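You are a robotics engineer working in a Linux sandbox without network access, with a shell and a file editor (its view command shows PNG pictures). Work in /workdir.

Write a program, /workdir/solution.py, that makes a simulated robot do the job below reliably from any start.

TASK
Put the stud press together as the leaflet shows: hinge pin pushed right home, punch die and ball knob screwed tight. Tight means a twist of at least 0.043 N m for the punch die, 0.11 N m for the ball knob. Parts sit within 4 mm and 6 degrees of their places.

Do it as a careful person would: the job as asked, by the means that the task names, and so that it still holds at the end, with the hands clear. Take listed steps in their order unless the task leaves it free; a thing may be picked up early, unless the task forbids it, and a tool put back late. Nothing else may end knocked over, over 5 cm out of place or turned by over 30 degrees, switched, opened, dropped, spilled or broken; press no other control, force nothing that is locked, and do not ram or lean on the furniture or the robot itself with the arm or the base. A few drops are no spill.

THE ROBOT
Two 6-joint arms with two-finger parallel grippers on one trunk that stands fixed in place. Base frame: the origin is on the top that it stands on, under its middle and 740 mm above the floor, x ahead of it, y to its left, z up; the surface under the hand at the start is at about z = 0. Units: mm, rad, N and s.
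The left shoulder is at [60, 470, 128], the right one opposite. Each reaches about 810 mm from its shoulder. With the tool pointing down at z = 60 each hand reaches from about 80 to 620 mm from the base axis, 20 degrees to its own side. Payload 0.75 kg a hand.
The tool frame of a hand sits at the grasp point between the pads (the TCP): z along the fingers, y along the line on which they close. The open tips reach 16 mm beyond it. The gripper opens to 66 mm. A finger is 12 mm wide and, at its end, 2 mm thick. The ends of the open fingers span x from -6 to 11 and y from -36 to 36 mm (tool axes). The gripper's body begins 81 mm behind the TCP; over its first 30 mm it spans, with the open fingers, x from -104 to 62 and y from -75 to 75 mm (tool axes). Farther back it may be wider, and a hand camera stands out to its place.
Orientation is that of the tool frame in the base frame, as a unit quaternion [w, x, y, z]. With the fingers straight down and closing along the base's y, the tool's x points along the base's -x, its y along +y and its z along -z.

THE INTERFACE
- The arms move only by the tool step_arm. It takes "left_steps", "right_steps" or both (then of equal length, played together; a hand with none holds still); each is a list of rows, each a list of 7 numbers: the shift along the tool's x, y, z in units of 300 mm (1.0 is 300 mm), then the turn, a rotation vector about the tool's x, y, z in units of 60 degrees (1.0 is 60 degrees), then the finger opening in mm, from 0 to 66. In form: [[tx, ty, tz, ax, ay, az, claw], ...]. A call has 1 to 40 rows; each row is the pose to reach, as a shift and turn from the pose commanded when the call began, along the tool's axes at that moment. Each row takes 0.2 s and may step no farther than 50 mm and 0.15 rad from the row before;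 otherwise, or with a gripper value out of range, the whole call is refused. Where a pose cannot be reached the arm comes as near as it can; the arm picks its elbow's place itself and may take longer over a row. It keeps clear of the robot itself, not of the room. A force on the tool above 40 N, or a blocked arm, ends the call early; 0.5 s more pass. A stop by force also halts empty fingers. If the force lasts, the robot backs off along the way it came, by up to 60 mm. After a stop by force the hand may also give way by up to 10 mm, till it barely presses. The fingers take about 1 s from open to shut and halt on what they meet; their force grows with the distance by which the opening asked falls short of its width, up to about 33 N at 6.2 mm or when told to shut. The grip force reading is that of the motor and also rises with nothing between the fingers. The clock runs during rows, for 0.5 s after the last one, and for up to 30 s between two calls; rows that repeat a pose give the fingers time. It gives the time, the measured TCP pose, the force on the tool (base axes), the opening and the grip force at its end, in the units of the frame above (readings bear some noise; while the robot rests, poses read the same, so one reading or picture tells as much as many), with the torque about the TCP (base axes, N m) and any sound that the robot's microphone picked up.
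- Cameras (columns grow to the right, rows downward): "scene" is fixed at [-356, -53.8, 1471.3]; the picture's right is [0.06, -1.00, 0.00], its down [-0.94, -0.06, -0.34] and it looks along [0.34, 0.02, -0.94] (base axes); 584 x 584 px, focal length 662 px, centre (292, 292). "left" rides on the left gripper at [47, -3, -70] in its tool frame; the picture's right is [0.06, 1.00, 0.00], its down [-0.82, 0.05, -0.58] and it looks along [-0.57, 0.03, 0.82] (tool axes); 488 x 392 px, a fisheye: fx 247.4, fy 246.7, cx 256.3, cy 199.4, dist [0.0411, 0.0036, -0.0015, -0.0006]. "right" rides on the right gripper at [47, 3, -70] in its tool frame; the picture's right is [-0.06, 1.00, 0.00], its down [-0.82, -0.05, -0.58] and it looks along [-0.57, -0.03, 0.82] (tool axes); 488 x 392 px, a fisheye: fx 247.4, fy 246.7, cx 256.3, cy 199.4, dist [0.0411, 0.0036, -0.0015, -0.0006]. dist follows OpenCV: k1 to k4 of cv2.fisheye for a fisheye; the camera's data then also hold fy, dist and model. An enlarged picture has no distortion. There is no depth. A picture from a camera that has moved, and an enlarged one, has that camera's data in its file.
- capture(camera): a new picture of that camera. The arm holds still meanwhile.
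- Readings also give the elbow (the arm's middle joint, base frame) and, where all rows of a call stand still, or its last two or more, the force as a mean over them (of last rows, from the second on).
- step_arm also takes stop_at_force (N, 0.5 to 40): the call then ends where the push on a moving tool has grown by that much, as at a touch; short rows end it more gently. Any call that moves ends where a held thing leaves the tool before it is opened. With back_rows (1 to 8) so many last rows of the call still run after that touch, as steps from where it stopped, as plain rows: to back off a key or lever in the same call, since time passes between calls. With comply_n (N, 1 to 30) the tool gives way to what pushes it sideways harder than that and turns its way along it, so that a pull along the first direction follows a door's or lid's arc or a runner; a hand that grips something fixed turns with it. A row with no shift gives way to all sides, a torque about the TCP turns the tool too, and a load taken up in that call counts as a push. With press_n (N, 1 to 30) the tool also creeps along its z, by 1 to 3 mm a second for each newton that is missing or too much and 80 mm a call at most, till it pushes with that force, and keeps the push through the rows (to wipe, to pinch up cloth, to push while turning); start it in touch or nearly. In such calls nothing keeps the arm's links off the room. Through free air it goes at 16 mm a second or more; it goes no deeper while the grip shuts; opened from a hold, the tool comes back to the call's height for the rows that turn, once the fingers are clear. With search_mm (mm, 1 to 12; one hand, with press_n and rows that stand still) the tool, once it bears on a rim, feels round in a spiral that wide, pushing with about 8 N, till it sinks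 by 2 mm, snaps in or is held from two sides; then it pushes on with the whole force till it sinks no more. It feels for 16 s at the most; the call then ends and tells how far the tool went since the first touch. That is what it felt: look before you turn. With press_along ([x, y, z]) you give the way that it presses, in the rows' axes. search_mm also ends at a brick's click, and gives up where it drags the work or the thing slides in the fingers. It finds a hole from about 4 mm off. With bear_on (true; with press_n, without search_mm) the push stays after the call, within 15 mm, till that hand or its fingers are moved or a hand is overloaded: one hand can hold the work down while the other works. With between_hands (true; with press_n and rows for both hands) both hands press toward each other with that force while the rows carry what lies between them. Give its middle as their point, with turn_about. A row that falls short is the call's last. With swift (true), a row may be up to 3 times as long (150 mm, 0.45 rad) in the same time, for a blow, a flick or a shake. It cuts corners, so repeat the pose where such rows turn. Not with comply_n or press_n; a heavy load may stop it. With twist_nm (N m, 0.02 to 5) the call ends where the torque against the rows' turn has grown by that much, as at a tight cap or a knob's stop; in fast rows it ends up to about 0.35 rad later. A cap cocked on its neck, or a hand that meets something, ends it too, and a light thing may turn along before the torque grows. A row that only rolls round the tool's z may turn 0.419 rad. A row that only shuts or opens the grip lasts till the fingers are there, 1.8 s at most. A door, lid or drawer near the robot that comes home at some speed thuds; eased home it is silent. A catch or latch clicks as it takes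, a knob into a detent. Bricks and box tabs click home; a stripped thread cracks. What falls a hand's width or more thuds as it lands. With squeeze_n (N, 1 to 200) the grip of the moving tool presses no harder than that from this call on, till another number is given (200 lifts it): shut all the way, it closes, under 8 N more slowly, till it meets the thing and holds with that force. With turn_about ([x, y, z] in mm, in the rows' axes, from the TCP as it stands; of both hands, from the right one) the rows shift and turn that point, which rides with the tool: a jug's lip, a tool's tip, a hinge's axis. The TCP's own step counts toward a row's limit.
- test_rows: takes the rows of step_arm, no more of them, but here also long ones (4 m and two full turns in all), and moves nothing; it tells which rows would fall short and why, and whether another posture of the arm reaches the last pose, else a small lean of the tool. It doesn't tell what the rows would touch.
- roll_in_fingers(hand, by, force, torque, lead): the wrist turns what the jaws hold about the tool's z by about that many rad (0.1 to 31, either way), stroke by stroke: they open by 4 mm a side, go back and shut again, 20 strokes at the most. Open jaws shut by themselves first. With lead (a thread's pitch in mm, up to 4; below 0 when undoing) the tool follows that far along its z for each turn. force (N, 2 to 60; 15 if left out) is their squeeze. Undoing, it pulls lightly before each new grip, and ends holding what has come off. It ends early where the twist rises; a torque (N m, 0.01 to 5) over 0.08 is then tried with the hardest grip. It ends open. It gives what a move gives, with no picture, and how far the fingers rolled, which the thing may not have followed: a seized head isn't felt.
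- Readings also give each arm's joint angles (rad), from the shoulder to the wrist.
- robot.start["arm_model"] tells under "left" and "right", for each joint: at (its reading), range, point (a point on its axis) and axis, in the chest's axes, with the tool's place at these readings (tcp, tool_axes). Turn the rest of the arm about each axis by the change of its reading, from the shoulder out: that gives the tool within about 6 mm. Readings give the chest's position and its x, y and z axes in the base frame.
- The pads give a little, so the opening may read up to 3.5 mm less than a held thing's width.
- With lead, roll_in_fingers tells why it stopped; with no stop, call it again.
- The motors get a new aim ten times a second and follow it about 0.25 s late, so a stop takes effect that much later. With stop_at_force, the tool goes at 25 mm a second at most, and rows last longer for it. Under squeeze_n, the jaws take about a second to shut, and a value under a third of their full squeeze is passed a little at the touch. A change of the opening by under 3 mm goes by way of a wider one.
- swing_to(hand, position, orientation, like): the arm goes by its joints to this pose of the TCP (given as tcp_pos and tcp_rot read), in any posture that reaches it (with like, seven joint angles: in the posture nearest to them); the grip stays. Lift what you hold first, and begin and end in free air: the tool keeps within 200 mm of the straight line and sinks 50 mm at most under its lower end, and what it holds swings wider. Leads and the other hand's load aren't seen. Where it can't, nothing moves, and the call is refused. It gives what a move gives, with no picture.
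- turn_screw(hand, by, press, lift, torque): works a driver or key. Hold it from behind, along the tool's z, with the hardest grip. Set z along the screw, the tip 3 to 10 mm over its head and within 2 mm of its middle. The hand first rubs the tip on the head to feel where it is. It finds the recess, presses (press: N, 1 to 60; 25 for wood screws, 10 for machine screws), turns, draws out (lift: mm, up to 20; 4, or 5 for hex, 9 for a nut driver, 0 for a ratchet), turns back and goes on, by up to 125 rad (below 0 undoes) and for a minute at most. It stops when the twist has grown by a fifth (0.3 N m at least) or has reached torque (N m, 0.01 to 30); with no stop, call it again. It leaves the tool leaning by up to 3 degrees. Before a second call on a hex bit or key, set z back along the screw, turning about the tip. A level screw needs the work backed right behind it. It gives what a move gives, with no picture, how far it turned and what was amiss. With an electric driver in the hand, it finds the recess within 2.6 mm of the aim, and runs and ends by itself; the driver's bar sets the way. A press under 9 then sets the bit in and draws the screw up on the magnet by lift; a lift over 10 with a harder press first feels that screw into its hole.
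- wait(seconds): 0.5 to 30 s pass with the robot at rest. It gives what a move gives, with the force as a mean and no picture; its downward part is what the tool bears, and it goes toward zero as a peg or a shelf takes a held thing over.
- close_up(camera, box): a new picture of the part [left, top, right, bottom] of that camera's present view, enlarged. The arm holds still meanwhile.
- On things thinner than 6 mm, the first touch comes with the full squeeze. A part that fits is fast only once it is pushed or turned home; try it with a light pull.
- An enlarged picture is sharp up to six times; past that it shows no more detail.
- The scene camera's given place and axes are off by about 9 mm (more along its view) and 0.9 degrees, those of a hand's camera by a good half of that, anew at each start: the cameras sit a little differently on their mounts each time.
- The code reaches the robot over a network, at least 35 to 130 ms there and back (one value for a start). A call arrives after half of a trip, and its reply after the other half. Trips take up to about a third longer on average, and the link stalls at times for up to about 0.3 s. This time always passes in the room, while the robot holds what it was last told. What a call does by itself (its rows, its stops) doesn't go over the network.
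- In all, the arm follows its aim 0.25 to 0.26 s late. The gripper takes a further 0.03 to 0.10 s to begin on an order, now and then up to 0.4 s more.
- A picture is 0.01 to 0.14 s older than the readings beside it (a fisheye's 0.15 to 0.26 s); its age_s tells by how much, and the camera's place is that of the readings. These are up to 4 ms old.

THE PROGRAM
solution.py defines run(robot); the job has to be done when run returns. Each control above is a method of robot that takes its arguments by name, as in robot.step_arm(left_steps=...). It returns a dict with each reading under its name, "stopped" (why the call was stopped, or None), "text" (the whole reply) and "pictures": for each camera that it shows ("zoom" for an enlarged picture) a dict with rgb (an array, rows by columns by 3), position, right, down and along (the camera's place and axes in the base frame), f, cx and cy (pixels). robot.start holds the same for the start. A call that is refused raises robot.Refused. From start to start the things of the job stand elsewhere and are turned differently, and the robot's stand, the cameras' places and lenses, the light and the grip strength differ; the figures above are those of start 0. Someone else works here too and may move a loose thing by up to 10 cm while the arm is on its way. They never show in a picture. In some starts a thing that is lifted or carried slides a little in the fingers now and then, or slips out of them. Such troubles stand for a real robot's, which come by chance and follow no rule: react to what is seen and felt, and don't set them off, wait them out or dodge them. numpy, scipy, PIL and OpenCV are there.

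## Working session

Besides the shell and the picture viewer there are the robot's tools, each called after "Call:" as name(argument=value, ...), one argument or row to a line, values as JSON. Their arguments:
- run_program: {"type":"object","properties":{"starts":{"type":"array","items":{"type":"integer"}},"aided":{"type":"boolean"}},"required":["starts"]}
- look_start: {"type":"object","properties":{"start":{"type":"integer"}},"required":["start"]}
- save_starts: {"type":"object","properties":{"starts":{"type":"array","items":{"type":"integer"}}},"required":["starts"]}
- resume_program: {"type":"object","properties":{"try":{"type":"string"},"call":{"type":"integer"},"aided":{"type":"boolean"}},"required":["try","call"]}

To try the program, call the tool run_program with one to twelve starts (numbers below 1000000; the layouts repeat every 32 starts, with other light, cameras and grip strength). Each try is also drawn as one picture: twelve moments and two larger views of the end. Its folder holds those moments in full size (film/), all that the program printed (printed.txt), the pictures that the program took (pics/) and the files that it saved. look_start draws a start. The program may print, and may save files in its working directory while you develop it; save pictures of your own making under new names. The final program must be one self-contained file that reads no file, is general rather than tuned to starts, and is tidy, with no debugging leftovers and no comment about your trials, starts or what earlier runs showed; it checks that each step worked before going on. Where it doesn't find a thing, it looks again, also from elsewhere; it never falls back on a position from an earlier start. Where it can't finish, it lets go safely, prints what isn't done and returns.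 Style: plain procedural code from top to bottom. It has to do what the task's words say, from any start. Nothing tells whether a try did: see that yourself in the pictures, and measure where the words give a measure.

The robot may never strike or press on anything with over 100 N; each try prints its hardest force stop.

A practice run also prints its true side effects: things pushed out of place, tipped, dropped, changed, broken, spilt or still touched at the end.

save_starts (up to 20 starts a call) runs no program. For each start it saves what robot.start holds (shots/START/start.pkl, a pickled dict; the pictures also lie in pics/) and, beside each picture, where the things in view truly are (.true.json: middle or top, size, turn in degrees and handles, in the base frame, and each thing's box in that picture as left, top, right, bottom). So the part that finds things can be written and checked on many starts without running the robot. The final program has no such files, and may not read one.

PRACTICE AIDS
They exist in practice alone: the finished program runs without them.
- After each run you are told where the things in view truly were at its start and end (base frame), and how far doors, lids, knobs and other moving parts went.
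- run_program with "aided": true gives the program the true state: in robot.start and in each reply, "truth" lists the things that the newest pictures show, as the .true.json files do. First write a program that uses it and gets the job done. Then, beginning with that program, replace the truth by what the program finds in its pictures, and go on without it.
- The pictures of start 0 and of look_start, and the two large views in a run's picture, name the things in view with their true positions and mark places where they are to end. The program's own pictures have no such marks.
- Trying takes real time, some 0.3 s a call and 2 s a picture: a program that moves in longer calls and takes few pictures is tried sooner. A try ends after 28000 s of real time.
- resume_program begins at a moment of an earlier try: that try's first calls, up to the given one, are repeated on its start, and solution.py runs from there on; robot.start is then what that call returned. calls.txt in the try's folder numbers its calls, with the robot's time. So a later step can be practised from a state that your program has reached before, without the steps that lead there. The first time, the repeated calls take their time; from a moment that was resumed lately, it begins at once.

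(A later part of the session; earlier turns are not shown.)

```bash
cd /workdir && cat src/h_search.py
```

```text
# ---------------------------------------------------------------- finding things

CELL = 2.4
PLAN_X, PLAN_Y = np.arange(-140, 480, CELL), np.arange(-450, 480, CELL)
SWEEP_ABOVE, SWEEP_WIDTH = 19.0, 0.48
SURE = 0.6


def sight_worth(sight):
    """How much a view is worth for a spot on the table, by its steepness and nearness."""
    return ramp(unit(sight)[..., 2], 0.5, 0.8) * ramp(norm(sight), 560, 300)


def sweep(hand, views, centre):
    """Looks down on the part of the table round the centre that the views show least."""
    spots = np.stack(np.meshgrid(PLAN_X[15:-45:6], PLAN_Y[15:-10:6], 12), -1).reshape(-1, 3)
    solids = ROOM[2:] + [solid for name, T in world.items() for solid in placed(MODELS[name]["solids"], T)]
    spots = spots[distance_to(solids, spots, 10) > 1]
    need = 0.06 + 0.94 * ramp(norm(spots[:, :2] - centre[:2]), 290, 120)
    for view in views:
        camera = camera_pose(view)
        shown = in_picture(view, project(view, apply(inv(camera), spots)), 15)
        shown &= ray_depth(screens(view), camera[:3, 3], spots) > 1
        need *= 1 - 0.75 * shown * sight_worth(camera[:3, 3] - spots)
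    targets = spots[link.dice.choice(len(spots), 400, p=need ** 2 / np.sum(need ** 2))]
    poses, cost = viewpoints(hand, targets, (260, 320), (58, 88), 400, SWEEP_ABOVE)
    poses, cost = poses[np.argsort(cost)[:60]], np.sort(cost)[:60]
    axes, gain = poses @ CAMERA @ turn(EX, SWEEP_ABOVE * DEG), []
    for axis in axes:
        X = apply(inv(axis), spots)
        shown = (np.abs(X[:, :2]).max(1) < SWEEP_WIDTH * X[:, 2]) & (ray_depth(solids, axis[:3, 3], spots) > 1)
        gain.append(np.sum(need ** 2 * shown * sight_worth(axis[:3, 3] - spots)))
    best = go_to_best(hand, poses, cost - 25 * np.array(gain) / max(gain, default=1), opening=66, rest=2)
    views.append(zoom(hand, apply(axes[best], 300 * EZ), 300 * SWEEP_WIDTH))


def unexplained(view, name):
    """A coarse picture of how far the view is free, and a mask without the edges of known things."""
    rows, columns = view["rgb"].shape[:2]
    uv = np.stack(np.meshgrid(np.arange(0, columns, 4), np.arange(0, rows, 4)), -1)
    camera, solids = camera_pose(view), screens(view, [name])
    eye = camera[:3, 3]
    depth = ray_depth(solids, eye, apply(camera, pixel_rays(view, uv).reshape(-1, 3))).reshape(uv.shape[:2])
    heed = np.ones((rows, columns), np.float32)
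    for known, T in world.items():
        if known != name:
            points, along, _ = contour(MODELS[known], apply(inv(T), eye))
            shown = ray_depth(solids, eye, apply(T, points)) > 0.98
            strokes = points[shown, None] + np.array([[-2.5], [2.5]]) * along[shown, None]
            strokes = project(view, apply(inv(camera) @ T, strokes))
            cv2.polylines(heed, np.int32(strokes[np.abs(strokes).max((1, 2)) < 999].round()), False, 0, 4)
    return np.minimum(depth, 3000).astype(np.float32), heed


def plan(views, masks, height, colours):
    """What the views agree on at this height: twelve layers of level edges, and one for each colour."""
    points = np.stack(np.meshgrid(PLAN_X, PLAN_Y, height), -1).reshape(len(PLAN_Y), -1, 3)
    total = np.zeros((12 + len(colours), *points.shape[:2]), np.float32)
    weights = np.full(points.shape[:2], 0.3, np.float32)
    for view, (depth, heed) in zip(views, masks):
        camera = camera_pose(view)
        uv, sight = project(view, apply(inv(camera), points)), camera[:3, 3] - points
        weight = sight_worth(sight) * in_picture(view, uv) * (sample(depth, uv / 4) > norm(sight) - 8)
        rows, columns = np.nonzero(weight)
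        if len(rows):
            rows, columns = slice(rows.min(), rows.max() + 1), slice(columns.min(), columns.max() + 1)
            uv, weight = uv[rows, columns], weight[rows, columns]
            uv = cv2.warpAffine(uv, 2 * np.eye(2, 3), (2 * uv.shape[1], 2 * len(uv)), borderMode=cv2.BORDER_REPLICATE)
            rgb = sample(cv2.blur(view["rgb"], (3, 3)), uv)
            total[:12, rows, columns] += edge_layers(rgb, 2, sample(heed, uv))[:, ::2, ::2] * weight
            for layer, (colour, _) in zip(total[12:], colours):
                layer[rows, columns] += colour(rgb[::2, ::2]) * weight
            weights[rows, columns] += weight
    return np.pad(total / weights, ((0, 0), (100, 100), (100, 100)))


def ground_heights(skip):
    """The height of the known things over each cell of the plan."""
    cells = np.stack(np.meshgrid(PLAN_X, PLAN_Y, 0), -1).reshape(-1, 3)
    depth = ray_depth(obstacles(skip, False), 1e6 * EZ, cells)
    return np.float32(1e6 * (1 - depth)).reshape(len(PLAN_Y), -1)


def plan_search(name, views, rests, heights, count):
    """The likeliest poses of a thing, with their scores: one of its `rests`, on ground of one of the heights."""
    model, masks, plans = MODELS[name], [unexplained(view, name) for view in views], {}
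    colours = model.get("colours", [])
    ground, reach = ground_heights([name]), 2 * round(0.6 * model["radius"] / CELL) + 1
    lowest, highest = cv2.erode(ground, np.ones((3, 3))), cv2.dilate(ground, np.ones((reach, reach)))

    def lookup(point, layer):
        height = 4 + 6 * round((point[2] - 4) / 6)
        if height not in plans:
            plans[height] = plan(views, masks, height, colours)
        row, column = 100 + round(point[1] / CELL), 100 + round(point[0] / CELL)
        return plans[height][layer, row:row + len(PLAN_Y), column:column + len(PLAN_X)]

    best, which = np.zeros(ground.shape), np.zeros(ground.shape, int)
    poses = [(moved(T, z=height), height) for height in heights for T in rests]
    for index, (T, height) in enumerate(poses):
        points, along, out = contour(model, apply(inv(T), 1e5 * EZ))
        zone = np.searchsorted([top for _, top in colours], points[:, 2])
        points, along, out = apply(T, points), along @ T[:3, :3].T, out @ T[:3, :3].T
        keep = np.flatnonzero((np.abs(along[:, 2]) < 0.9) & (points[:, 2] < 110 + height))
        keep = keep[np.argsort(azimuth(points[keep] - points[keep].mean(0)))][::len(keep) // 60 + 1]
        sectors = [np.mean([lookup(points[i], layer_of(out[i])) for i in part], 0) for part in np.array_split(keep, 6)]
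        score = np.mean(np.sqrt(np.maximum(sectors, 0)), 0) ** 2
        for k in set(zone[keep]) if colours else ():
            score *= 0.1 + 0.9 * np.mean([lookup(points[i] - 3 * out[i], 12 + k) for i in keep[zone[keep] == k][::3]], 0)
        score *= (lowest < height + 3) & (highest > height - 3)
        which[score > best] = index
        best = np.maximum(best, score)
    peaks = np.argwhere(best >= cv2.dilate(best, np.ones((7, 7))))
    peaks = peaks[np.argsort(-best[tuple(peaks.T)])[:count]]
    return [(best[j, i], moved(poses[which[j, i]][0], PLAN_X[i], PLAN_Y[j])) for j, i in peaks]


def outline_match(view, camera, solids, model, T, shifts, mm):
    """For T moved by each shift: the sum of the edges within so many mm of its outline, and their count."""
    eye, back = camera[:3, 3], inv(camera)
    scale = min(1.0, round(2 / (mm * pixels_per_mm(view, camera, apply(T, model["middle"]))), 1) or 0.1)
    if scale not in view.setdefault("layers", {}):
        small = cv2.resize(view["rgb"], None, fx=scale, fy=scale, interpolation=cv2.INTER_AREA)
        view["layers"][scale] = edge_layers(small, 2)
    layers = view["layers"][scale]
    points, along, _ = contour(model, apply(inv(T), eye))
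    every = len(points) // 120 + 1
    points, along = apply(T, points[::every]), along[::every] @ T[:3, :3].T
    uv = project(view, apply(back, points))
    keep = in_picture(view, uv) & (ray_depth(solids, eye, points) > 0.98)
    layer = (layer_of(project(view, apply(back, points + along)) - uv)[keep] + 6) % 12
    uv = project(view, apply(back, (points[keep] + shifts[:, None]).reshape(-1, 3))).reshape(len(shifts), -1, 2)
    at = np.clip((uv + 0.5) * scale, 0, np.array(layers.shape[:0:-1]) - 1).astype(int)
    return np.sum(layers[layer, at[..., 1], at[..., 0]], 1), keep.sum()


def home_in(name, views, guesses, shifts, doubt, cameras=None, slack=1.0):
    """Fits a thing in the views, from the best of all guesses and shifts. Returns its pose and the share found."""
    model, cameras = MODELS[name], cameras or [camera_pose(view) for view in views]
    solids, starts = [screens(view, [name]) for view in views], []
    for T in guesses:
        sums, counts = zip(*(outline_match(*seen, model, T, shifts, 1.6) for seen in zip(views, cameras, solids)))
        scores = np.sum(sums, 0) / (sum(counts) + 20) * (1 - 0.01 * norm(shifts))
        starts.append((scores.max(), moved(T, *shifts[scores.argmax()])))
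    fits = [fit_edges(views, cameras, solids, model, T, doubt, (2.5, 1.8, 1.2, 0.8, 0.6), slack, guesses[0])
            for _, T in sorted(starts, key=lambda start: -start[0])[:3]]
    T, _, share = max(fits, key=lambda fit: fit[2])
    return T, share


def resting(name, tilt, height, step=360):
    """Poses of a thing tilted about its y with its middle over the origin, turned in steps of so many degrees."""
    T = turn(EY, tilt * DEG) @ shift(*-MODELS[name]["middle"])
    return list(shift(0, 0, height) @ turn(EZ, np.arange(0, 360, step) * DEG) @ T)


# How each thing rests where it was laid out, on ground of which heights.
RESTS = {"die tray": (list(turn(EZ, np.arange(0, 360, 4) * DEG)), [0]),
         "lever tray": (list(turn(EZ, np.arange(0, 360, 4) * DEG)), [0]),
         "cup": ([shift(0, 0, -15)], [46]), "spring": ([np.eye(4)], [46]), "ram": ([np.eye(4)], [0, 6]),
         "punch": (resting("punch", 180, 15.5), [0, 6]), "lever": (resting("lever", 0, 5, 3), [18]),
         "pin": (resting("pin", 87, 7, 12), [0, 6, 10]), "knob": ([shift(0, 0, 15)], [0, 6])}

# How a part may come to lie when it has fallen, and on what.
FALLEN = {"cup": resting("cup", 90, 11, 15) + resting("cup", 180, 14.4), "spring": resting("spring", 90, 11.1, 15)[:12],
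          "ram": resting("ram", 86.4, 11, 6) + resting("ram", 180, 47.9), "punch": resting("punch", 90, 7.6, 15),
          "lever": resting("lever", 180, 5, 3), "pin": [], "knob": []}
GROUNDS = [0, 6, 11, 16, 46]


def uneven(name, T):
    """Tells whether a thing at T may be tilted by what it lies on."""
    return abs(T[2, 2]) < 0.7 if name != "lever" else abs(T[2, 3] - 23) > 3 or T[2, 2] < 0.999


def rest_doubt(name, T):
    """How far a thing that was seen roughly may be from where it seemed to be."""
    return np.diag([4, 4, 3, 0.15, 0.15, 0.12] if uneven(name, T) else [4, 4, 1.2, 0.004, 0.004, 0.12]) ** 2


def near_poses(name, T):
    """T and the same turned a little about the thing's middle."""
    middle, large = pose(p=apply(T, MODELS[name]["middle"])), MODELS[name]["radius"] > 80
    yaws = np.array([0, -1, 1]) * (2 if large else 6) if large or uneven(name, T) else (0,)
    tilts = np.array([0, -1, 1]) * (5 if large else 12) if uneven(name, T) else (0,)
    level = T[:3, 1] if large else unit(np.cross(EZ, T[:3, 2]))
    return [middle @ turn(EZ, yaw * DEG) @ turn(level, tilt * DEG) @ inv(middle) @ T for yaw in yaws for tilt in tilts]


def showing(views, name, T, count, least=0.0):
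    """The views that show the most of a thing at T, and more than the `least` share of it."""
    rim, worth = apply(T, MODELS[name]["edges"][::len(MODELS[name]["edges"]) // 40 + 1, :3]), []
    for view in views:
        camera = camera_pose(view)
        shown = in_picture(view, project(view, apply(inv(camera), rim)))
        shown &= ray_depth(screens(view, [name]), camera[:3, 3], rim) > 0.98
        worth.append((shown.mean() > least) * shown.mean() * np.sqrt(pixels_per_mm(view, camera, rim.mean(0))))
    return [views[i] for i in np.argsort(worth)[::-1][:count] if worth[i] > 0.3 * max(worth)]


def spot(name, views, anyhow):
    """Where the views show a thing, at its usual rest or `anyhow`: the candidates with their scores, the best first."""
    rests, heights = RESTS[name]
    if anyhow and name in FALLEN:
        rests, heights = rests + FALLEN[name], sorted({*heights, *GROUNDS} - {10})
    found = []
    for score, T in plan_search(name, views, rests, heights, 1 if "tray" in name else 5):
        best = showing(views, name, T, 4)
        if score > 0.04 and best:
            T, share = home_in(name, best, near_poses(name, T), grid(4, 1.3), rest_doubt(name, T))
            found.append((score * share ** 2, score, share, T))
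    return sorted(found, key=lambda item: -item[0])


def go_and_see(hand, points, distances, elevations, skip=(), earlier=(), apart=45, side=None):
    """Takes the camera to where it sees the points best: so many degrees away from the earlier views, or from a side."""
    middle = np.mean(points, 0)
    poses, cost = viewpoints(hand, middle, distances, elevations, 500 if side is None else 1500, 14)
    eyes, solids = (poses @ CAMERA)[:, :3, 3], surroundings(hand, ["table", *skip])
    for view in earlier:
        along = np.abs(unit(eyes - middle) @ unit(camera_pose(view)[:3, 3] - middle))
        cost += 30 * ramp(np.arccos(along), apart * DEG, 0)
    if side is not None:
        cost += 25 * np.arccos(unit(eyes - middle) @ unit(side))
    order = np.argsort(cost)[:80]
    hidden = np.array([np.mean(ray_depth(solids, eyes[i], points) < 0.99) for i in order])
    go_to_best(hand, poses[order], cost[order] + 40 * hidden, rest=2)


def two_views(hand, name, T, margin, elevations):
    """Enlarged pictures, from two sides, of a thing at T."""
    model, views = MODELS[name], []
    rim = apply(T, model["edges"][::len(model["edges"]) // 40 + 1, :3])
    middle, radius = apply(T, model["middle"]), model["radius"] + margin
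    bare = distance_to(obstacles([name], False), rim, 10) > 2
    rim = rim[bare] if bare.any() else rim
    near = max(165, 1.9 * radius)
    for _ in range(2):
        go_and_see(hand, rim, (near, near + 45), elevations, [name], views)
        views.append(zoom(hand, middle, radius))
    return views


def look_closely(hand, name, T):
    """Looks at a loose thing from two sides and notes its pose. Tells whether it was there, near T."""
    views = two_views(hand, name, T, 18, (35, 88))
    T, share = home_in(name, views, near_poses(name, T), grid(8, 1.6, levels=(-4, -2, 0, 2, 4)), rest_doubt(name, T))
    if share > SURE:
        world[name] = with_hole(views, T) if name == "knob" else T
    return share > SURE


def still_there(name, views):
    """Tells whether the views leave no doubt that a known thing is where it was."""
    T = world[name]
    best = showing(views, name, T, 3, 0.7)
    return not best or home_in(name, best, [T], grid(4, 1.3), rest_doubt(name, T))[1] > 0.4


def seek(hand, names, centre, anyhow=False):
    """Looks over the table round the centre until it has found the things.

    With `anyhow`, they may have fallen, and what else is loose there may have moved too.
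    """
    views, tried, names = [], [], list(names)
    for count in range(18):
        if count in (9, 14):
            park(hand)
            hand = other(hand)
        sweep(hand, views, centre)
        if anyhow and count in (2, 6):
            for name in [name for name in RESTS if name in world and name not in mounted + names]:
                if not still_there(name, views):
                    forget(name)
                    names.insert(0, name) if "tray" in name else None
        for name in [name for name in names if name not in world and count >= 2]:
            for _, score, share, T in spot(name, views, anyhow or count >= 7)[:2]:
                middle = apply(T, MODELS[name]["middle"])
                if share > SURE and score > 0.15 and ("tray" in name or not (anyhow or count >= 7)):
                    world[name] = T
                    centre = middle if "tray" in name and not anyhow else centre
                elif share > (0.45 if count >= 4 else 0.55 if anyhow else 1):
                    if sum(n == name and norm(middle - p) < 12 for n, p in tried) < 1 + count // 9:
                        tried.append((name, middle))
                        look_closely(hand, name, T)
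                if name in world:
                    break
            if name not in world and "tray" in name:
                break
        if all(name in world for name in names):
            return park(hand)
    raise Setback("not found: " + ", ".join(name for name in names if name not in world))


def find_hole(view, camera, centre):
    """The direction in which the knob's hole opens, or None where the view does not show it."""
    height = np.linspace(-1, 1, 4000)
    ways = heading(2.39996 * np.arange(4000)) * np.sqrt(1 - height ** 2)[:, None] + np.outer(height, EZ)
    eye, points = camera[:3, 3], centre + 15.8 * ways
    uv = project(view, apply(inv(camera), points))
    shown = (np.sum(unit(eye - points) * ways, 1) > 0.3) & in_picture(view, uv)
    shown &= ray_depth(screens(view, ["knob"]), eye, points) > 1
    ways, colours = ways[shown], sample(view["rgb"], uv[shown])
    level, apart = colours[:, 0], np.arccos(np.clip(ways @ ways.T, -1, 1)) / DEG
    inside, ring = apart < 13, (apart > 20) & (apart < 27)
    around = np.sort(np.where(ring & (red(colours) > 0.5), level, 1e-3), 1)[:, -36:][:, :1].ravel()
    contrast = 1 - inside @ level / inside.sum(1) / around
    if len(ways) < 100 or contrast.max() < 0.45:
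        return None
    best = contrast.argmax()
    return unit((apart[best] < 24) * ramp(level / around[best], 0.9, 0.7) @ ways)


def with_hole(views, T):
    """The knob's pose T, turned as the views show its hole. A hole that they do not show is underneath."""
    holes = [find_hole(view, camera_pose(view), T[:3, 3]) for view in views]
    holes = [hole for hole in holes if hole is not None] or [-T[:3, 2] if T[2, 2] > 0.3 else -EZ]
    return aimed(-np.sum(holes, 0), (0.3, 0.5, 0.7), T[:3, 3])
```

```bash
cd /workdir && cat src/i_hold.py src/j_frame.py
```

```text
# ---------------------------------------------------------------- taking and holding

def grasps_at(poses, width, shorts, rooms=(14,), price=0.0):
    """Ways to take a part where it is so wide, from tool poses in its axes.

    The TCP stays one of the `shorts` before the pose, and the fingers open by one of the `rooms` more than
    the width. The first of each is the best.
    """
    return [SimpleNamespace(pose=back(T, short), width=width, opening=min(width + room, 66),
                            price=price + 5 * (short - shorts[0]) + 0.7 * (rooms[0] - room))
            for T in poses for short in shorts for room in rooms]


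def across(height, leans):
    """Tool poses at that height on a round part's axis. A lean above 0 has the camera on its upper side."""
    return shift(0, 0, height) @ turn(EY, np.pi + np.asarray(leans) * DEG)


LEVER_BEND = shift(95, 10, 0) @ turn(EZ, np.array([30, 210]) * DEG)
PIN_ENDS = [aimed(EX, side * EY, 28.1 * EZ) for side in (-1, 1)]
ALL_ROUND, SIDE_ON = np.arange(-165, 181, 15), np.array([60, 75, 90, 105, 120, -60, -75, -90, -105, -120])

# For each part: the hand that puts it in, the gaps (mm along its way) at which that hand needs room,
# the grasps that suit its place, and others that serve to shift it first.
PARTS = {
    "cup": SimpleNamespace(hand="left", gaps=(0, 22), fitting=grasps_at(across(24.5, [-50, -55]), 22, (11,)),
                           shifting=grasps_at(across(22, ALL_ROUND), 22, (8, 10))),
    "spring": SimpleNamespace(hand="left", gaps=(0, 15),
                              fitting=grasps_at(across(23, [-30, -45, 30, 45]), 22, (9,))
                              + grasps_at(across(19, [-60, -75, 60, 75]), 22, (8,), price=4),
                              shifting=grasps_at(across(15, ALL_ROUND), 22, (7, 9))),
    "ram": SimpleNamespace(hand="left", gaps=(0, 45, 95),
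                           fitting=grasps_at(across(91.7, [-30, -45, 30, 45]), 27, (9,), (17,))
                           + grasps_at(across(91.7, [-60, 60]), 27, (8,), (17,), 4),
                           shifting=grasps_at(across(91.7, [0, -30, 30, -45, 45, -60, 60]), 27, (8,))
                           + grasps_at(across(58, SIDE_ON), 16, (7, 9)) + grasps_at(across(14, [135, -135]), 16, (8,), price=8)),
    "punch": SimpleNamespace(hand="left", gaps=(0, 14), fitting=grasps_at(across(18, [100, 105, 110]), 15, (9, 10.5, 12)),
                             shifting=grasps_at(across(16, ALL_ROUND), 15, (10, 11.5), (14, 9))),
    "lever": SimpleNamespace(hand="right", gaps=(0, 28), fitting=grasps_at(LEVER_BEND @ turn(EX, np.pi), 20, (5, 8, 12), (16,)),
                             shifting=grasps_at([*LEVER_BEND, *LEVER_BEND @ turn(EX, np.pi)], 20, (5, 8, 12), (16,))),
    "pin": SimpleNamespace(hand="left", gaps=(8, 45),
                           fitting=grasps_at(across(48, [75, 82, 90, 97, 105, 112]), 15.7, (6, 8, 9.5, 11), (13, 8)),
                           shifting=grasps_at(across(47, SIDE_ON), 15.7, (7, 9.5, 11), (13, 8))
                           + grasps_at(PIN_ENDS, 56.2, (11, 12.5, 13.5), price=10)),
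    "knob": SimpleNamespace(hand="right", gaps=(0, 30), fitting=grasps_at(across(0, [0]), 32, (3,), (18, 11)),
                            shifting=grasps_at(across(0, ALL_ROUND), 32, (3,), (18,))),
}


def spins_of(name):
    """The turns about its own axis that leave a part as it is."""
    return np.eye(4)[None] if name == "lever" else SPINS


def drawn_back(name, gaps):
    """The shifts, in a part's axes, back along the way by which it goes to its place."""
    return shift(0, gaps, 0) if name == "lever" else shift(0, 0, gaps)


def approach(tools):
    """Each tool pose with the poses that lead up to it."""
    return np.stack([tools, back(tools, 20), back(tools, 45)], 1)


def rate_grasp(hand, name, T, grasp):
    """The cost of taking a part at T in this way, and the best tool pose for it."""
    tools = T @ spins_of(name) @ grasp.pose
    cost = rate_poses(hand, approach(tools), surroundings(hand, [name, other(hand)]), grasp.opening, want=8, need=0.5)
    return cost.min() + grasp.price, tools[cost.argmin()]


def rate_place(hand, name, grip, width, gaps):
    """For each spin of a part held so: the tool poses at those gaps from its place, and their cost."""
    tools = place_of(name) @ spins_of(name)[:, None] @ drawn_back(name, np.array(gaps)) @ inv(grip)
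    inside = {"ram": "spring", "punch": "ram", "knob": "lever"}.get(name)
    return tools, rate_poses(hand, tools, surroundings(hand, [name, inside]), width + 8, want=9, need=0)


def choose_grasp(name, T):
    """The best way to take a part at T so that it can be put in its place: cost, tool pose and grasp."""
    part, best = PARTS[name], (np.inf, None, None)
    for grasp in sorted(part.fitting, key=lambda grasp: grasp.price):
        cost, tool = rate_grasp(part.hand, name, T, grasp) if grasp.price < best[0] else (np.inf, None)
        if cost < best[0]:
            cost += rate_place(part.hand, name, inv(grasp.pose), grasp.width, part.gaps)[1].min()
        if cost < best[0]:
            best = cost, tool, grasp
    return best


def reach_in(hand, tool):
    """Brings the open fingers from just before a tool pose to it."""
    slide(hand, back(tool, 8), 10)
    settle(hand, back(tool, 8), 1.2, 3)
    slide(hand, tool, 4)
    settle(hand, tool, 1.0, 3)


def last_look(hand, name, tool, opening):
    """Stops just before a tool pose at a part, and corrects it by where the hand's own camera sees the part."""
    model, T = MODELS[name], world[name]
    travel(hand, back(tool, 45), opening=opening)
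    settle(hand, back(tool, 45), 2.5, 2)
    view = zoom(hand, apply(T, model["middle"]), model["radius"] + 12)
    shifts = grid(7, 1, facing(camera_pose(view), T[:3, 3]))
    seen, share = home_in(name, [view], [T], shifts, np.diag([2.5, 2.5, 1.2, 0.004, 0.004, 0.03]) ** 2, slack=0.3)
    if share < 0.45:
        raise Setback(f"the {name} is not where it was")
    return seen @ inv(T) @ tool, seen


def take(hand, name, tool, grasp):
    """Closes the fingers on a part at this tool pose."""
    arm = arms[hand]
    tool, world[name] = last_look(hand, name, tool, grasp.opening)
    arm.way_out, arm.wide = back(tool, 45), grasp.opening
    reach_in(hand, tool)
    miss = offset(np.eye(4), inv(tool_pose(hand)) @ tool)
    drive(hand, [], 0, rest=1, squeeze_n=20 if name == "punch" else 200)
    if not -6 < arm.gap - grasp.width < 2.5:
        raise Setback(f"the fingers missed the {name}")
    arm.grip = nudge(np.eye(4), miss * (1, 0, 1, 0, 1, 0)) @ inv(tool) @ world.pop(name)
    arm.held, arm.width, arm.way_out = name, arm.gap, None


def held_pose(hand):
    return tool_pose(hand) @ arms[hand].grip


def open_up(hand):
    """Takes the strain off the arm and opens the fingers."""
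    arm = arms[hand]
    slide(hand, tool_pose(hand), 5, lean=True)
    if arm.held:
        world[arm.held], arm.held = held_pose(hand), None
    arm.way_out = back(tool_pose(hand), 40)
    set_fingers(hand, arm.wide)


def withdraw(hand):
    """Goes back to where the hand was last in free air."""
    arm = arms[hand]
    way_out, arm.way_out = arm.way_out, None
    if way_out is not None:
        slide(hand, way_out, 4 if arm.held else 8)


def let_go(hand):
    open_up(hand)
    withdraw(hand)


def anchored(view, name):
    """The camera's pose as the edges of a known thing in the view tell it."""
    camera, T = camera_pose(view), world[name]
    aim = apply(camera, pixel_rays(view, np.array(view["rgb"].shape[1::-1]) / 2))
    doubt, span = np.diag([2.0] * 3 + [0.003] * 3) ** 2, 8 if name == "lever" else 4
    seen, share = home_in(name, [view], [T], grid(span, 0.8, facing(camera, aim)), doubt, slack=0.01)
    return T @ inv(seen) @ camera if share > 0.3 else camera


def gauge(hand, views, anchor="frame"):
    """Measures in the views where the held part is, against a thing that stands fast. Returns the cameras' poses."""
    arm, tool = arms[hand], tool_pose(hand)
    cameras = [anchored(view, anchor) for view in views]
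    axes = carry(tool[:3, :3] @ (arm.grip[:3, 3] - 6 * EZ)) @ np.kron(np.eye(2), tool[:3, :3])
    doubt = axes @ np.diag([2.5, 1.5, 2.5, 0.002, 0.002 if arm.held == "knob" else 0.1, 0.004]) ** 2 @ axes.T
    pivot, fits = tool @ shift(0, 0, 8), []
    for span, turns in ((4, (0, -4, 4)), (14, (0, -4, 4, -8, 8, -13, 13, -20, 20))):
        guesses = pivot @ turn(EY, np.array(turns) * DEG) @ inv(pivot) @ tool @ arm.grip
        shifts = grid(span, 1.3, tool @ SIDEWAYS, (-1.3, 0, 1.3))
        fits.append(home_in(arm.held, views, guesses, shifts, doubt * (span / 4) ** 2, cameras, slack=0.15))
        if fits[0][1] > 0.75:
            break
    T, share = fits[-1] if fits[-1][1] > fits[0][1] + 0.1 else fits[0]
    if share < 0.35:
        raise Setback(f"the {arm.held} cannot be made out in the fingers")
    arm.grip = inv(tool) @ T
    return cameras


# ---------------------------------------------------------------- setting the frame to rights

# The frame is too heavy to lift. It is slid to where both hands reach all of it, and turned about its pivot.
WORK_YAW, WORK_SPOT = -50 * DEG, np.array([180.0, 15.0, 0.0])
PIVOT = shift(-48, 0, 0)
SPANNER_PLAY = 51 * DEG


def footprint(yaws):
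    """Points on the rim of the frame's foot, from its pivot, at each of the yaws."""
    rim = FRAME_OUTLINE["edges"][:, :3]
    return apply(turn(EZ, yaws) @ inv(PIVOT), rim[rim[:, 2] < 5][::3] * (1, 1, 0) + 6 * EZ).reshape(-1, 3)


def plan_frame():
    """Where the frame's pivot should go, by what angle to turn it there, and the loose parts in the way."""
    here, yaw = (world["frame"] @ PIVOT)[:3, 3], azimuth(world["frame"][:3, 0])
    loose = [name for name in ("ram", "punch", "pin", "knob") if name in world]
    fixed = obstacles(["frame", "table", *loose])
    short, plans = wrap(WORK_YAW - yaw), []
    for angle in (short, short - 2 * np.pi * np.sign(short)):
        swept = footprint(yaw + np.linspace(0, angle, int(abs(angle) / 0.15) + 2))
        for spot_ in [here, *(WORK_SPOT + grid(50, 10))]:
            way = [footprint(yaw) + here + (spot_ - here) * share for share in (0.3, 0.6)]
            points = np.vstack([swept + spot_] + way)
            cost = 60 * ramp(distance_to(fixed, swept + spot_, 25).min(), 22, -8) ** 2 + 1.5 * abs(angle)
            cost += 8 * (norm(spot_ - WORK_SPOT) / 40) ** 2 + 0.05 * norm(spot_ - here) + 4 * (norm(spot_ - here) > 0)
            blocking = [name for name in loose
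                        if distance_to(placed(MODELS[name]["solids"], world[name]), points, 20).min() < 16]
            plans.append((cost + 12 * len(blocking), spot_, angle, blocking, points))
    return min(plans, key=lambda plan_: plan_[0])[1:]


def refind_frame(hand, guess):
    """Finds the frame again near the guess, after it has moved."""
    guesses = guess @ PIVOT @ turn(EZ, np.arange(-32, 33, 8) * DEG) @ inv(PIVOT)
    for _ in range(3):
        world["frame"] = guess
        go_to_best(hand, *viewpoints(hand, apply(guess, (-40, 0, 100)), (260, 320), (25, 55)), rest=2)
        del world["frame"]
        if search_frame(snap(hand), guesses, 40):
            return
    find_frame(hand)


def turn_frame(angle):
    """Turns the frame on the spot, with the open fingers as a spanner across its arm."""
    pivot = world["frame"] @ PIVOT
    hand = nearer_hand(pivot[:3, 3])
    roll = angle + np.sign(angle) * SPANNER_PLAY
    tools = pivot @ shift(0, 0, 147) @ turn(EZ, np.array([0, np.pi])) @ turn(EX, np.pi)
    ends = rough_joints(hand, tools)[:, 5, None] - [0, roll]
    tool = tools[go_to_best(hand, back(tools, 45), np.abs(ends).max(1), opening=66)]
    settle(hand, back(tool, 45), 2, 3)
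    slide(hand, tool, 10)
    for part in np.linspace(0, roll, int(abs(roll) / 0.9) + 2)[1:]:
        sunk = tool[2, 3] + tool_pose(hand, arms[hand].goal)[2, 3] - tool_pose(hand)[2, 3]
        slide(hand, moved(tool, z=max(sunk - tool[2, 3], -10)) @ turn(EZ, -part), 15, lean=True)
    slide(hand, tool_pose(hand) @ turn(EZ, np.sign(angle) * (SPANNER_PLAY - 0.05)), 15)
    guess = standing(*tool_pose(hand)[:2, 3], 0, azimuth(pivot[:3, 0]) + angle) @ inv(PIVOT)
    slide(hand, back(tool_pose(hand), 45), 10)
    refind_frame(hand, guess)
    park(hand)


def drag_frame(way):
    """Slides the frame by its anvil, low enough not to tip it."""
    tools = (world["frame"] @ SPINS[:, None] @ back(across(27, [-45, -55]), 9)).reshape(-1, 4, 4)
    costs = {}
    for hand in HANDS:
        costs[hand] = rate_poses(hand, approach(tools), surroundings(hand), 56, want=8, need=0.5)
        costs[hand] += rate_poses(hand, approach(moved(tools, *way)), surroundings(hand, ["frame"]), 56, need=3)
        costs[hand] += 0.2 * np.abs(tools[:, :3, 1] @ way)
    hand = min(HANDS, key=lambda side: costs[side].min())
    tool = tools[go_to_best(hand, back(tools, 45), costs[hand], opening=56)]
    arms[hand].wide, arms[hand].way_out = 56, back(tool, 45)
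    settle(hand, back(tool, 45), 2.5, 2)
    reach_in(hand, tool)
    drive(hand, [], 0, rest=1, squeeze_n=200)
    start = aim = tool_pose(hand)
    for _ in range(10):
        left = way - (tool_pose(hand) - start)[:3, 3] * (1, 1, 0)
        if norm(left) < 6 or norm((aim - tool_pose(hand))[:3, 3]) > 70 or arms[hand].gap < 30:
            break
        aim = moved(aim, *unit(left) * min(norm(left) + 4, 20))
        if slide(hand, aim, 5, lean=True)["stopped"]:
            break
    gone = (tool_pose(hand) - start)[:3, 3] * (1, 1, 0)
    guess = moved(world["frame"] @ turn(EZ, 0.0075 * gone @ world["frame"][:3, 1]), *gone)
    let_go(hand)
    refind_frame(hand, guess)
    park(hand)


def set_frame():
    """Brings the frame to its working stand, after clearing its way of loose parts."""
    for _ in range(10):
        spot_, angle, blocking, swept = plan_frame()
        way = spot_ - (world["frame"] @ PIVOT)[:3, 3]
        if norm(way) < 14 and abs(angle) < 7 * DEG:
            break
        if blocking:
            locate(blocking[0])
            restage(blocking[0], swept)
            for hand in HANDS:
                park(hand)
        elif norm(way) > 14:
            drag_frame(way)
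        else:
            turn_frame(np.clip(angle, -1.8, 1.8))
    for hand in HANDS[::-1]:
        study_frame(hand, 1)
        park(hand)
```

```bash
cd /workdir && cat src/k_fetch.py
```

```text
# ---------------------------------------------------------------- fetching the parts

def off_place(name, T):
    """How far a part at T is from its place: sideways, along its way there, and in tilt."""
    T = inv(place_of(name)) @ T
    if name == "lever":
        return norm(T[[0, 2], 3]), T[1, 3], norm(rotvec(T))
    return norm(T[:2, 3]), T[2, 3], np.arccos(np.clip(T[2, 2], -1, 1))


def in_place(name, short=2.5):
    """Tells whether a part was last seen at its place, or at most so far short of it."""
    aside, gap, tilt = off_place(name, world[name]) if name in world else (np.inf,) * 3
    return aside < (4 if name == "spring" else 2.5) and -3 < gap < short and tilt < 5 * DEG


def inspect(name, T):
    """Looks closely for a part at its place or on its way in near T. Notes its pose, and tells whether it was there."""
    place, hand = place_of(name), PARTS[name].hand
    park(other(hand))
    views = two_views(hand, name, place, 25, {"spring": (35, 55), "punch": (5, 30)}.get(name, (15, 60)))
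    cameras = [anchored(view, "lever" if name == "knob" else "frame") for view in views]
    doubt = np.diag([2.5] * 3 + [0.002 if name == "knob" else 0.03] * 3) ** 2
    gap = np.clip(off_place(name, T)[1], 0, 40)
    fits = [home_in(name, views, [place @ drawn_back(name, start)], grid(4, 1.3, place, range(-3, 4)), doubt, cameras, 0.15)
            for start in np.arange(0, gap + 4, 6)]
    T, share = max(fits, key=lambda fit: fit[1])
    if share > 0.5:
        world[name] = T
    return share > 0.5


def locate(name):
    """Makes sure where a part is, and searches for it if it has gone."""
    T = world[name] if name in world else mislaid[name]
    aside, gap, _ = off_place(name, T)
    if aside < 20 and -15 < gap < max(PARTS[name].gaps) + 15 and inspect(name, T):
        return
    hand = PARTS[name].hand
    hand = hand if norm(T[:3, 3] - SHOULDER[hand]) < 600 else nearer_hand(T[:3, 3])
    park(other(hand))
    if not (name in world and T[2, 3] < 260 and look_closely(hand, name, T)):
        forget(name)
        seek(hand, [name], T[:3, 3] * (1, 1, 0), anyhow=True)


def free_spots(name, hand, avoid):
    """Spots on the table with room round them, within reach of this hand and of the part's own."""
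    spots = np.stack(np.meshgrid(np.arange(0, 400, 15), np.arange(-400, 400, 15), 10.0), -1).reshape(-1, 3)
    room = distance_to(obstacles([name, "table"]), spots, 200)
    if len(avoid):
        room = np.minimum(room, norm(spots[:, None] - avoid[::7]).min(1))
    room -= min(MODELS[name]["radius"], 90)
    cost = 30 * ramp(room, 70, 0) ** 2
    for side in (hand, PARTS[name].hand):
        far = norm(spots[:, :2] - SHOULDER[side][:2])
        cost += 30 * ramp(far, 420, 680) ** 2 + 20 * ramp(far, 290, 150)
    chosen = []
    for i in np.argsort(cost):
        if room[i] > 15 and len(chosen) < 4 and all(norm(spots[i] - spots[k]) > 70 for k in chosen):
            chosen.append(i)
    return spots[chosen] * (1, 1, 0), cost[chosen]


def stations(name, hand, avoid=()):
    """Poses in which a part can be put down, and how hard it is to take it from each for its place."""
    yaws = turn(EZ, np.arange(0, 360, 45) * DEG)
    if name == "knob":
        rests = [(np.eye(4), 0)] + [(T @ turn(EY, tilt * DEG), tilt) for tilt in (20, 45, 90) for T in yaws[::2]]
        rests = [(moved(T, z=16), price) for T, price in rests]
    elif name in ("lever", "pin"):
        rests = [(T @ rest, 0) for rest in RESTS[name][0][:1] + FALLEN[name][:1] for T in yaws]
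    else:
        rests = [(T @ FALLEN[name][0], 10) for T in yaws] + [(RESTS[name][0][0], 0)] * (name != "cup")
    found = [(moved(T, *spot_), price + 0.3 * cost) for spot_, cost in zip(*free_spots(name, hand, avoid)) for T, price in rests]
    if name == "punch" and "ram" in mounted:
        found.append((world["ram"] @ shift(0, 0, 95.8) @ RESTS[name][0][0], -5))
    part = PARTS[name]
    usual = [grasp for grasp in part.fitting if grasp.opening == part.fitting[0].opening][::-2][:4]
    taking = [min(rate_grasp(part.hand, name, T, grasp)[0] for grasp in usual) for T, _ in found]
    return np.array([T for T, _ in found]), np.array([price for _, price in found]) + np.minimum(taking, 90)


def rate_stations(hand, name, grip, opening, places, prices):
    """The tool poses that put a part, held so, down at one of the stations, and the cost of each."""
    best = np.argsort(prices)[:14]
    tools = (places[best, None] @ spins_of(name) @ inv(grip)).reshape(-1, 4, 4)
    ways = np.stack([tools, moved(tools, z=25), back(tools, 40)], 1)
    cost = rate_poses(hand, ways, surroundings(hand, [name, other(hand)]), opening, want=8, need=-1.5)
    return tools, cost + np.repeat(prices[best], len(spins_of(name)))


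def put_down(hand, places, prices):
    """Sets the held part down at the best of the stations."""
    arm = arms[hand]
    tools, cost = rate_stations(hand, arm.held, arm.grip, arm.wide, places, prices)
    tool = tools[go_to_best(hand, moved(tools, z=25), cost)]
    arm.way_out = moved(tool, z=25)
    slide(hand, moved(tool, z=8), 6)
    settle(hand, moved(tool, z=8), 1.2, 3)
    if tool[2, 3] > 150:
        gauge(hand, [zoom(hand, held_pose(hand)[:3, 3] - 20 * EZ, 45)])
        tool = moved(tool_pose(hand), *(places[np.argmax(places[:, 2, 3])] - held_pose(hand))[:3, 3])
        settle(hand, moved(tool, z=5), 1.0, 3)
    slide(hand, moved(tool, z=-1.5), 2)
    let_go(hand)


def lift(hand):
    """Lifts the held part clear; a pin that sticks in the frame is drawn out along its axis."""
    sticks = arms[hand].held == "pin" and off_place("pin", held_pose(hand))[0] < 5
    slide(hand, moved(tool_pose(hand), *32 * (place_of("pin")[:3, 2] if sticks else EZ)), 5)


def restage(name, avoid=()):
    """Shifts a part to where it is easier to take, and out of the way of the points to avoid."""
    T, plans = world[name], []
    for hand in HANDS:
        picks = [(*rate_grasp(hand, name, T, grasp), grasp) for grasp in PARTS[name].shifting]
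        picks = sorted([pick for pick in picks if np.isfinite(pick[0])], key=lambda pick: pick[0])[:12]
        if picks:
            places, prices = stations(name, hand, avoid)
            for cost, tool, grasp in picks:
                cost += rate_stations(hand, name, inv(grasp.pose), grasp.opening, places, prices)[1].min()
                plans.append((cost + link.dice.uniform(0, 3), hand, tool, grasp, places, prices))
    cost, hand, tool, grasp, places, prices = min(plans, key=lambda plan_: plan_[0], default=[np.inf] * 6)
    if not np.isfinite(cost):
        raise Setback(f"there is no way to take the {name}")
    park(other(hand))
    take(hand, name, tool, grasp)
    lift(hand)
    put_down(hand, places, prices)
    locate(name)


def stage(name):
    """Sees to it that a part, just located, lies where it can be taken for its place. Returns tool pose and grasp."""
    for limit in (42, 55, np.inf, np.inf):
        cost, tool, grasp = choose_grasp(name, world[name])
        if cost < limit:
            return tool, grasp
        restage(name)
    raise Setback(f"the {name} could not be laid ready")


def fetch(name):
    """Takes up a part that has just been located, so that it can be put in its place. Tells in which hand."""
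    hand = PARTS[name].hand
    tool, grasp = stage(name)
    park(other(hand))
    take(hand, name, tool, grasp)
    lift(hand)
    return hand


def clear_hands():
    """Backs both hands out of the work, puts down what they hold and parks them."""
    for hand, arm in arms.items():
        if not arm.held:
            set_fingers(hand, max(arm.opening, getattr(arm, "wide", 0)))
        withdraw(hand)
    for hand in sorted(HANDS, key=lambda side: bool(arms[side].held)):
        if arms[hand].held:
            put_down(hand, *stations(arms[hand].held, hand))
        park(hand)
```

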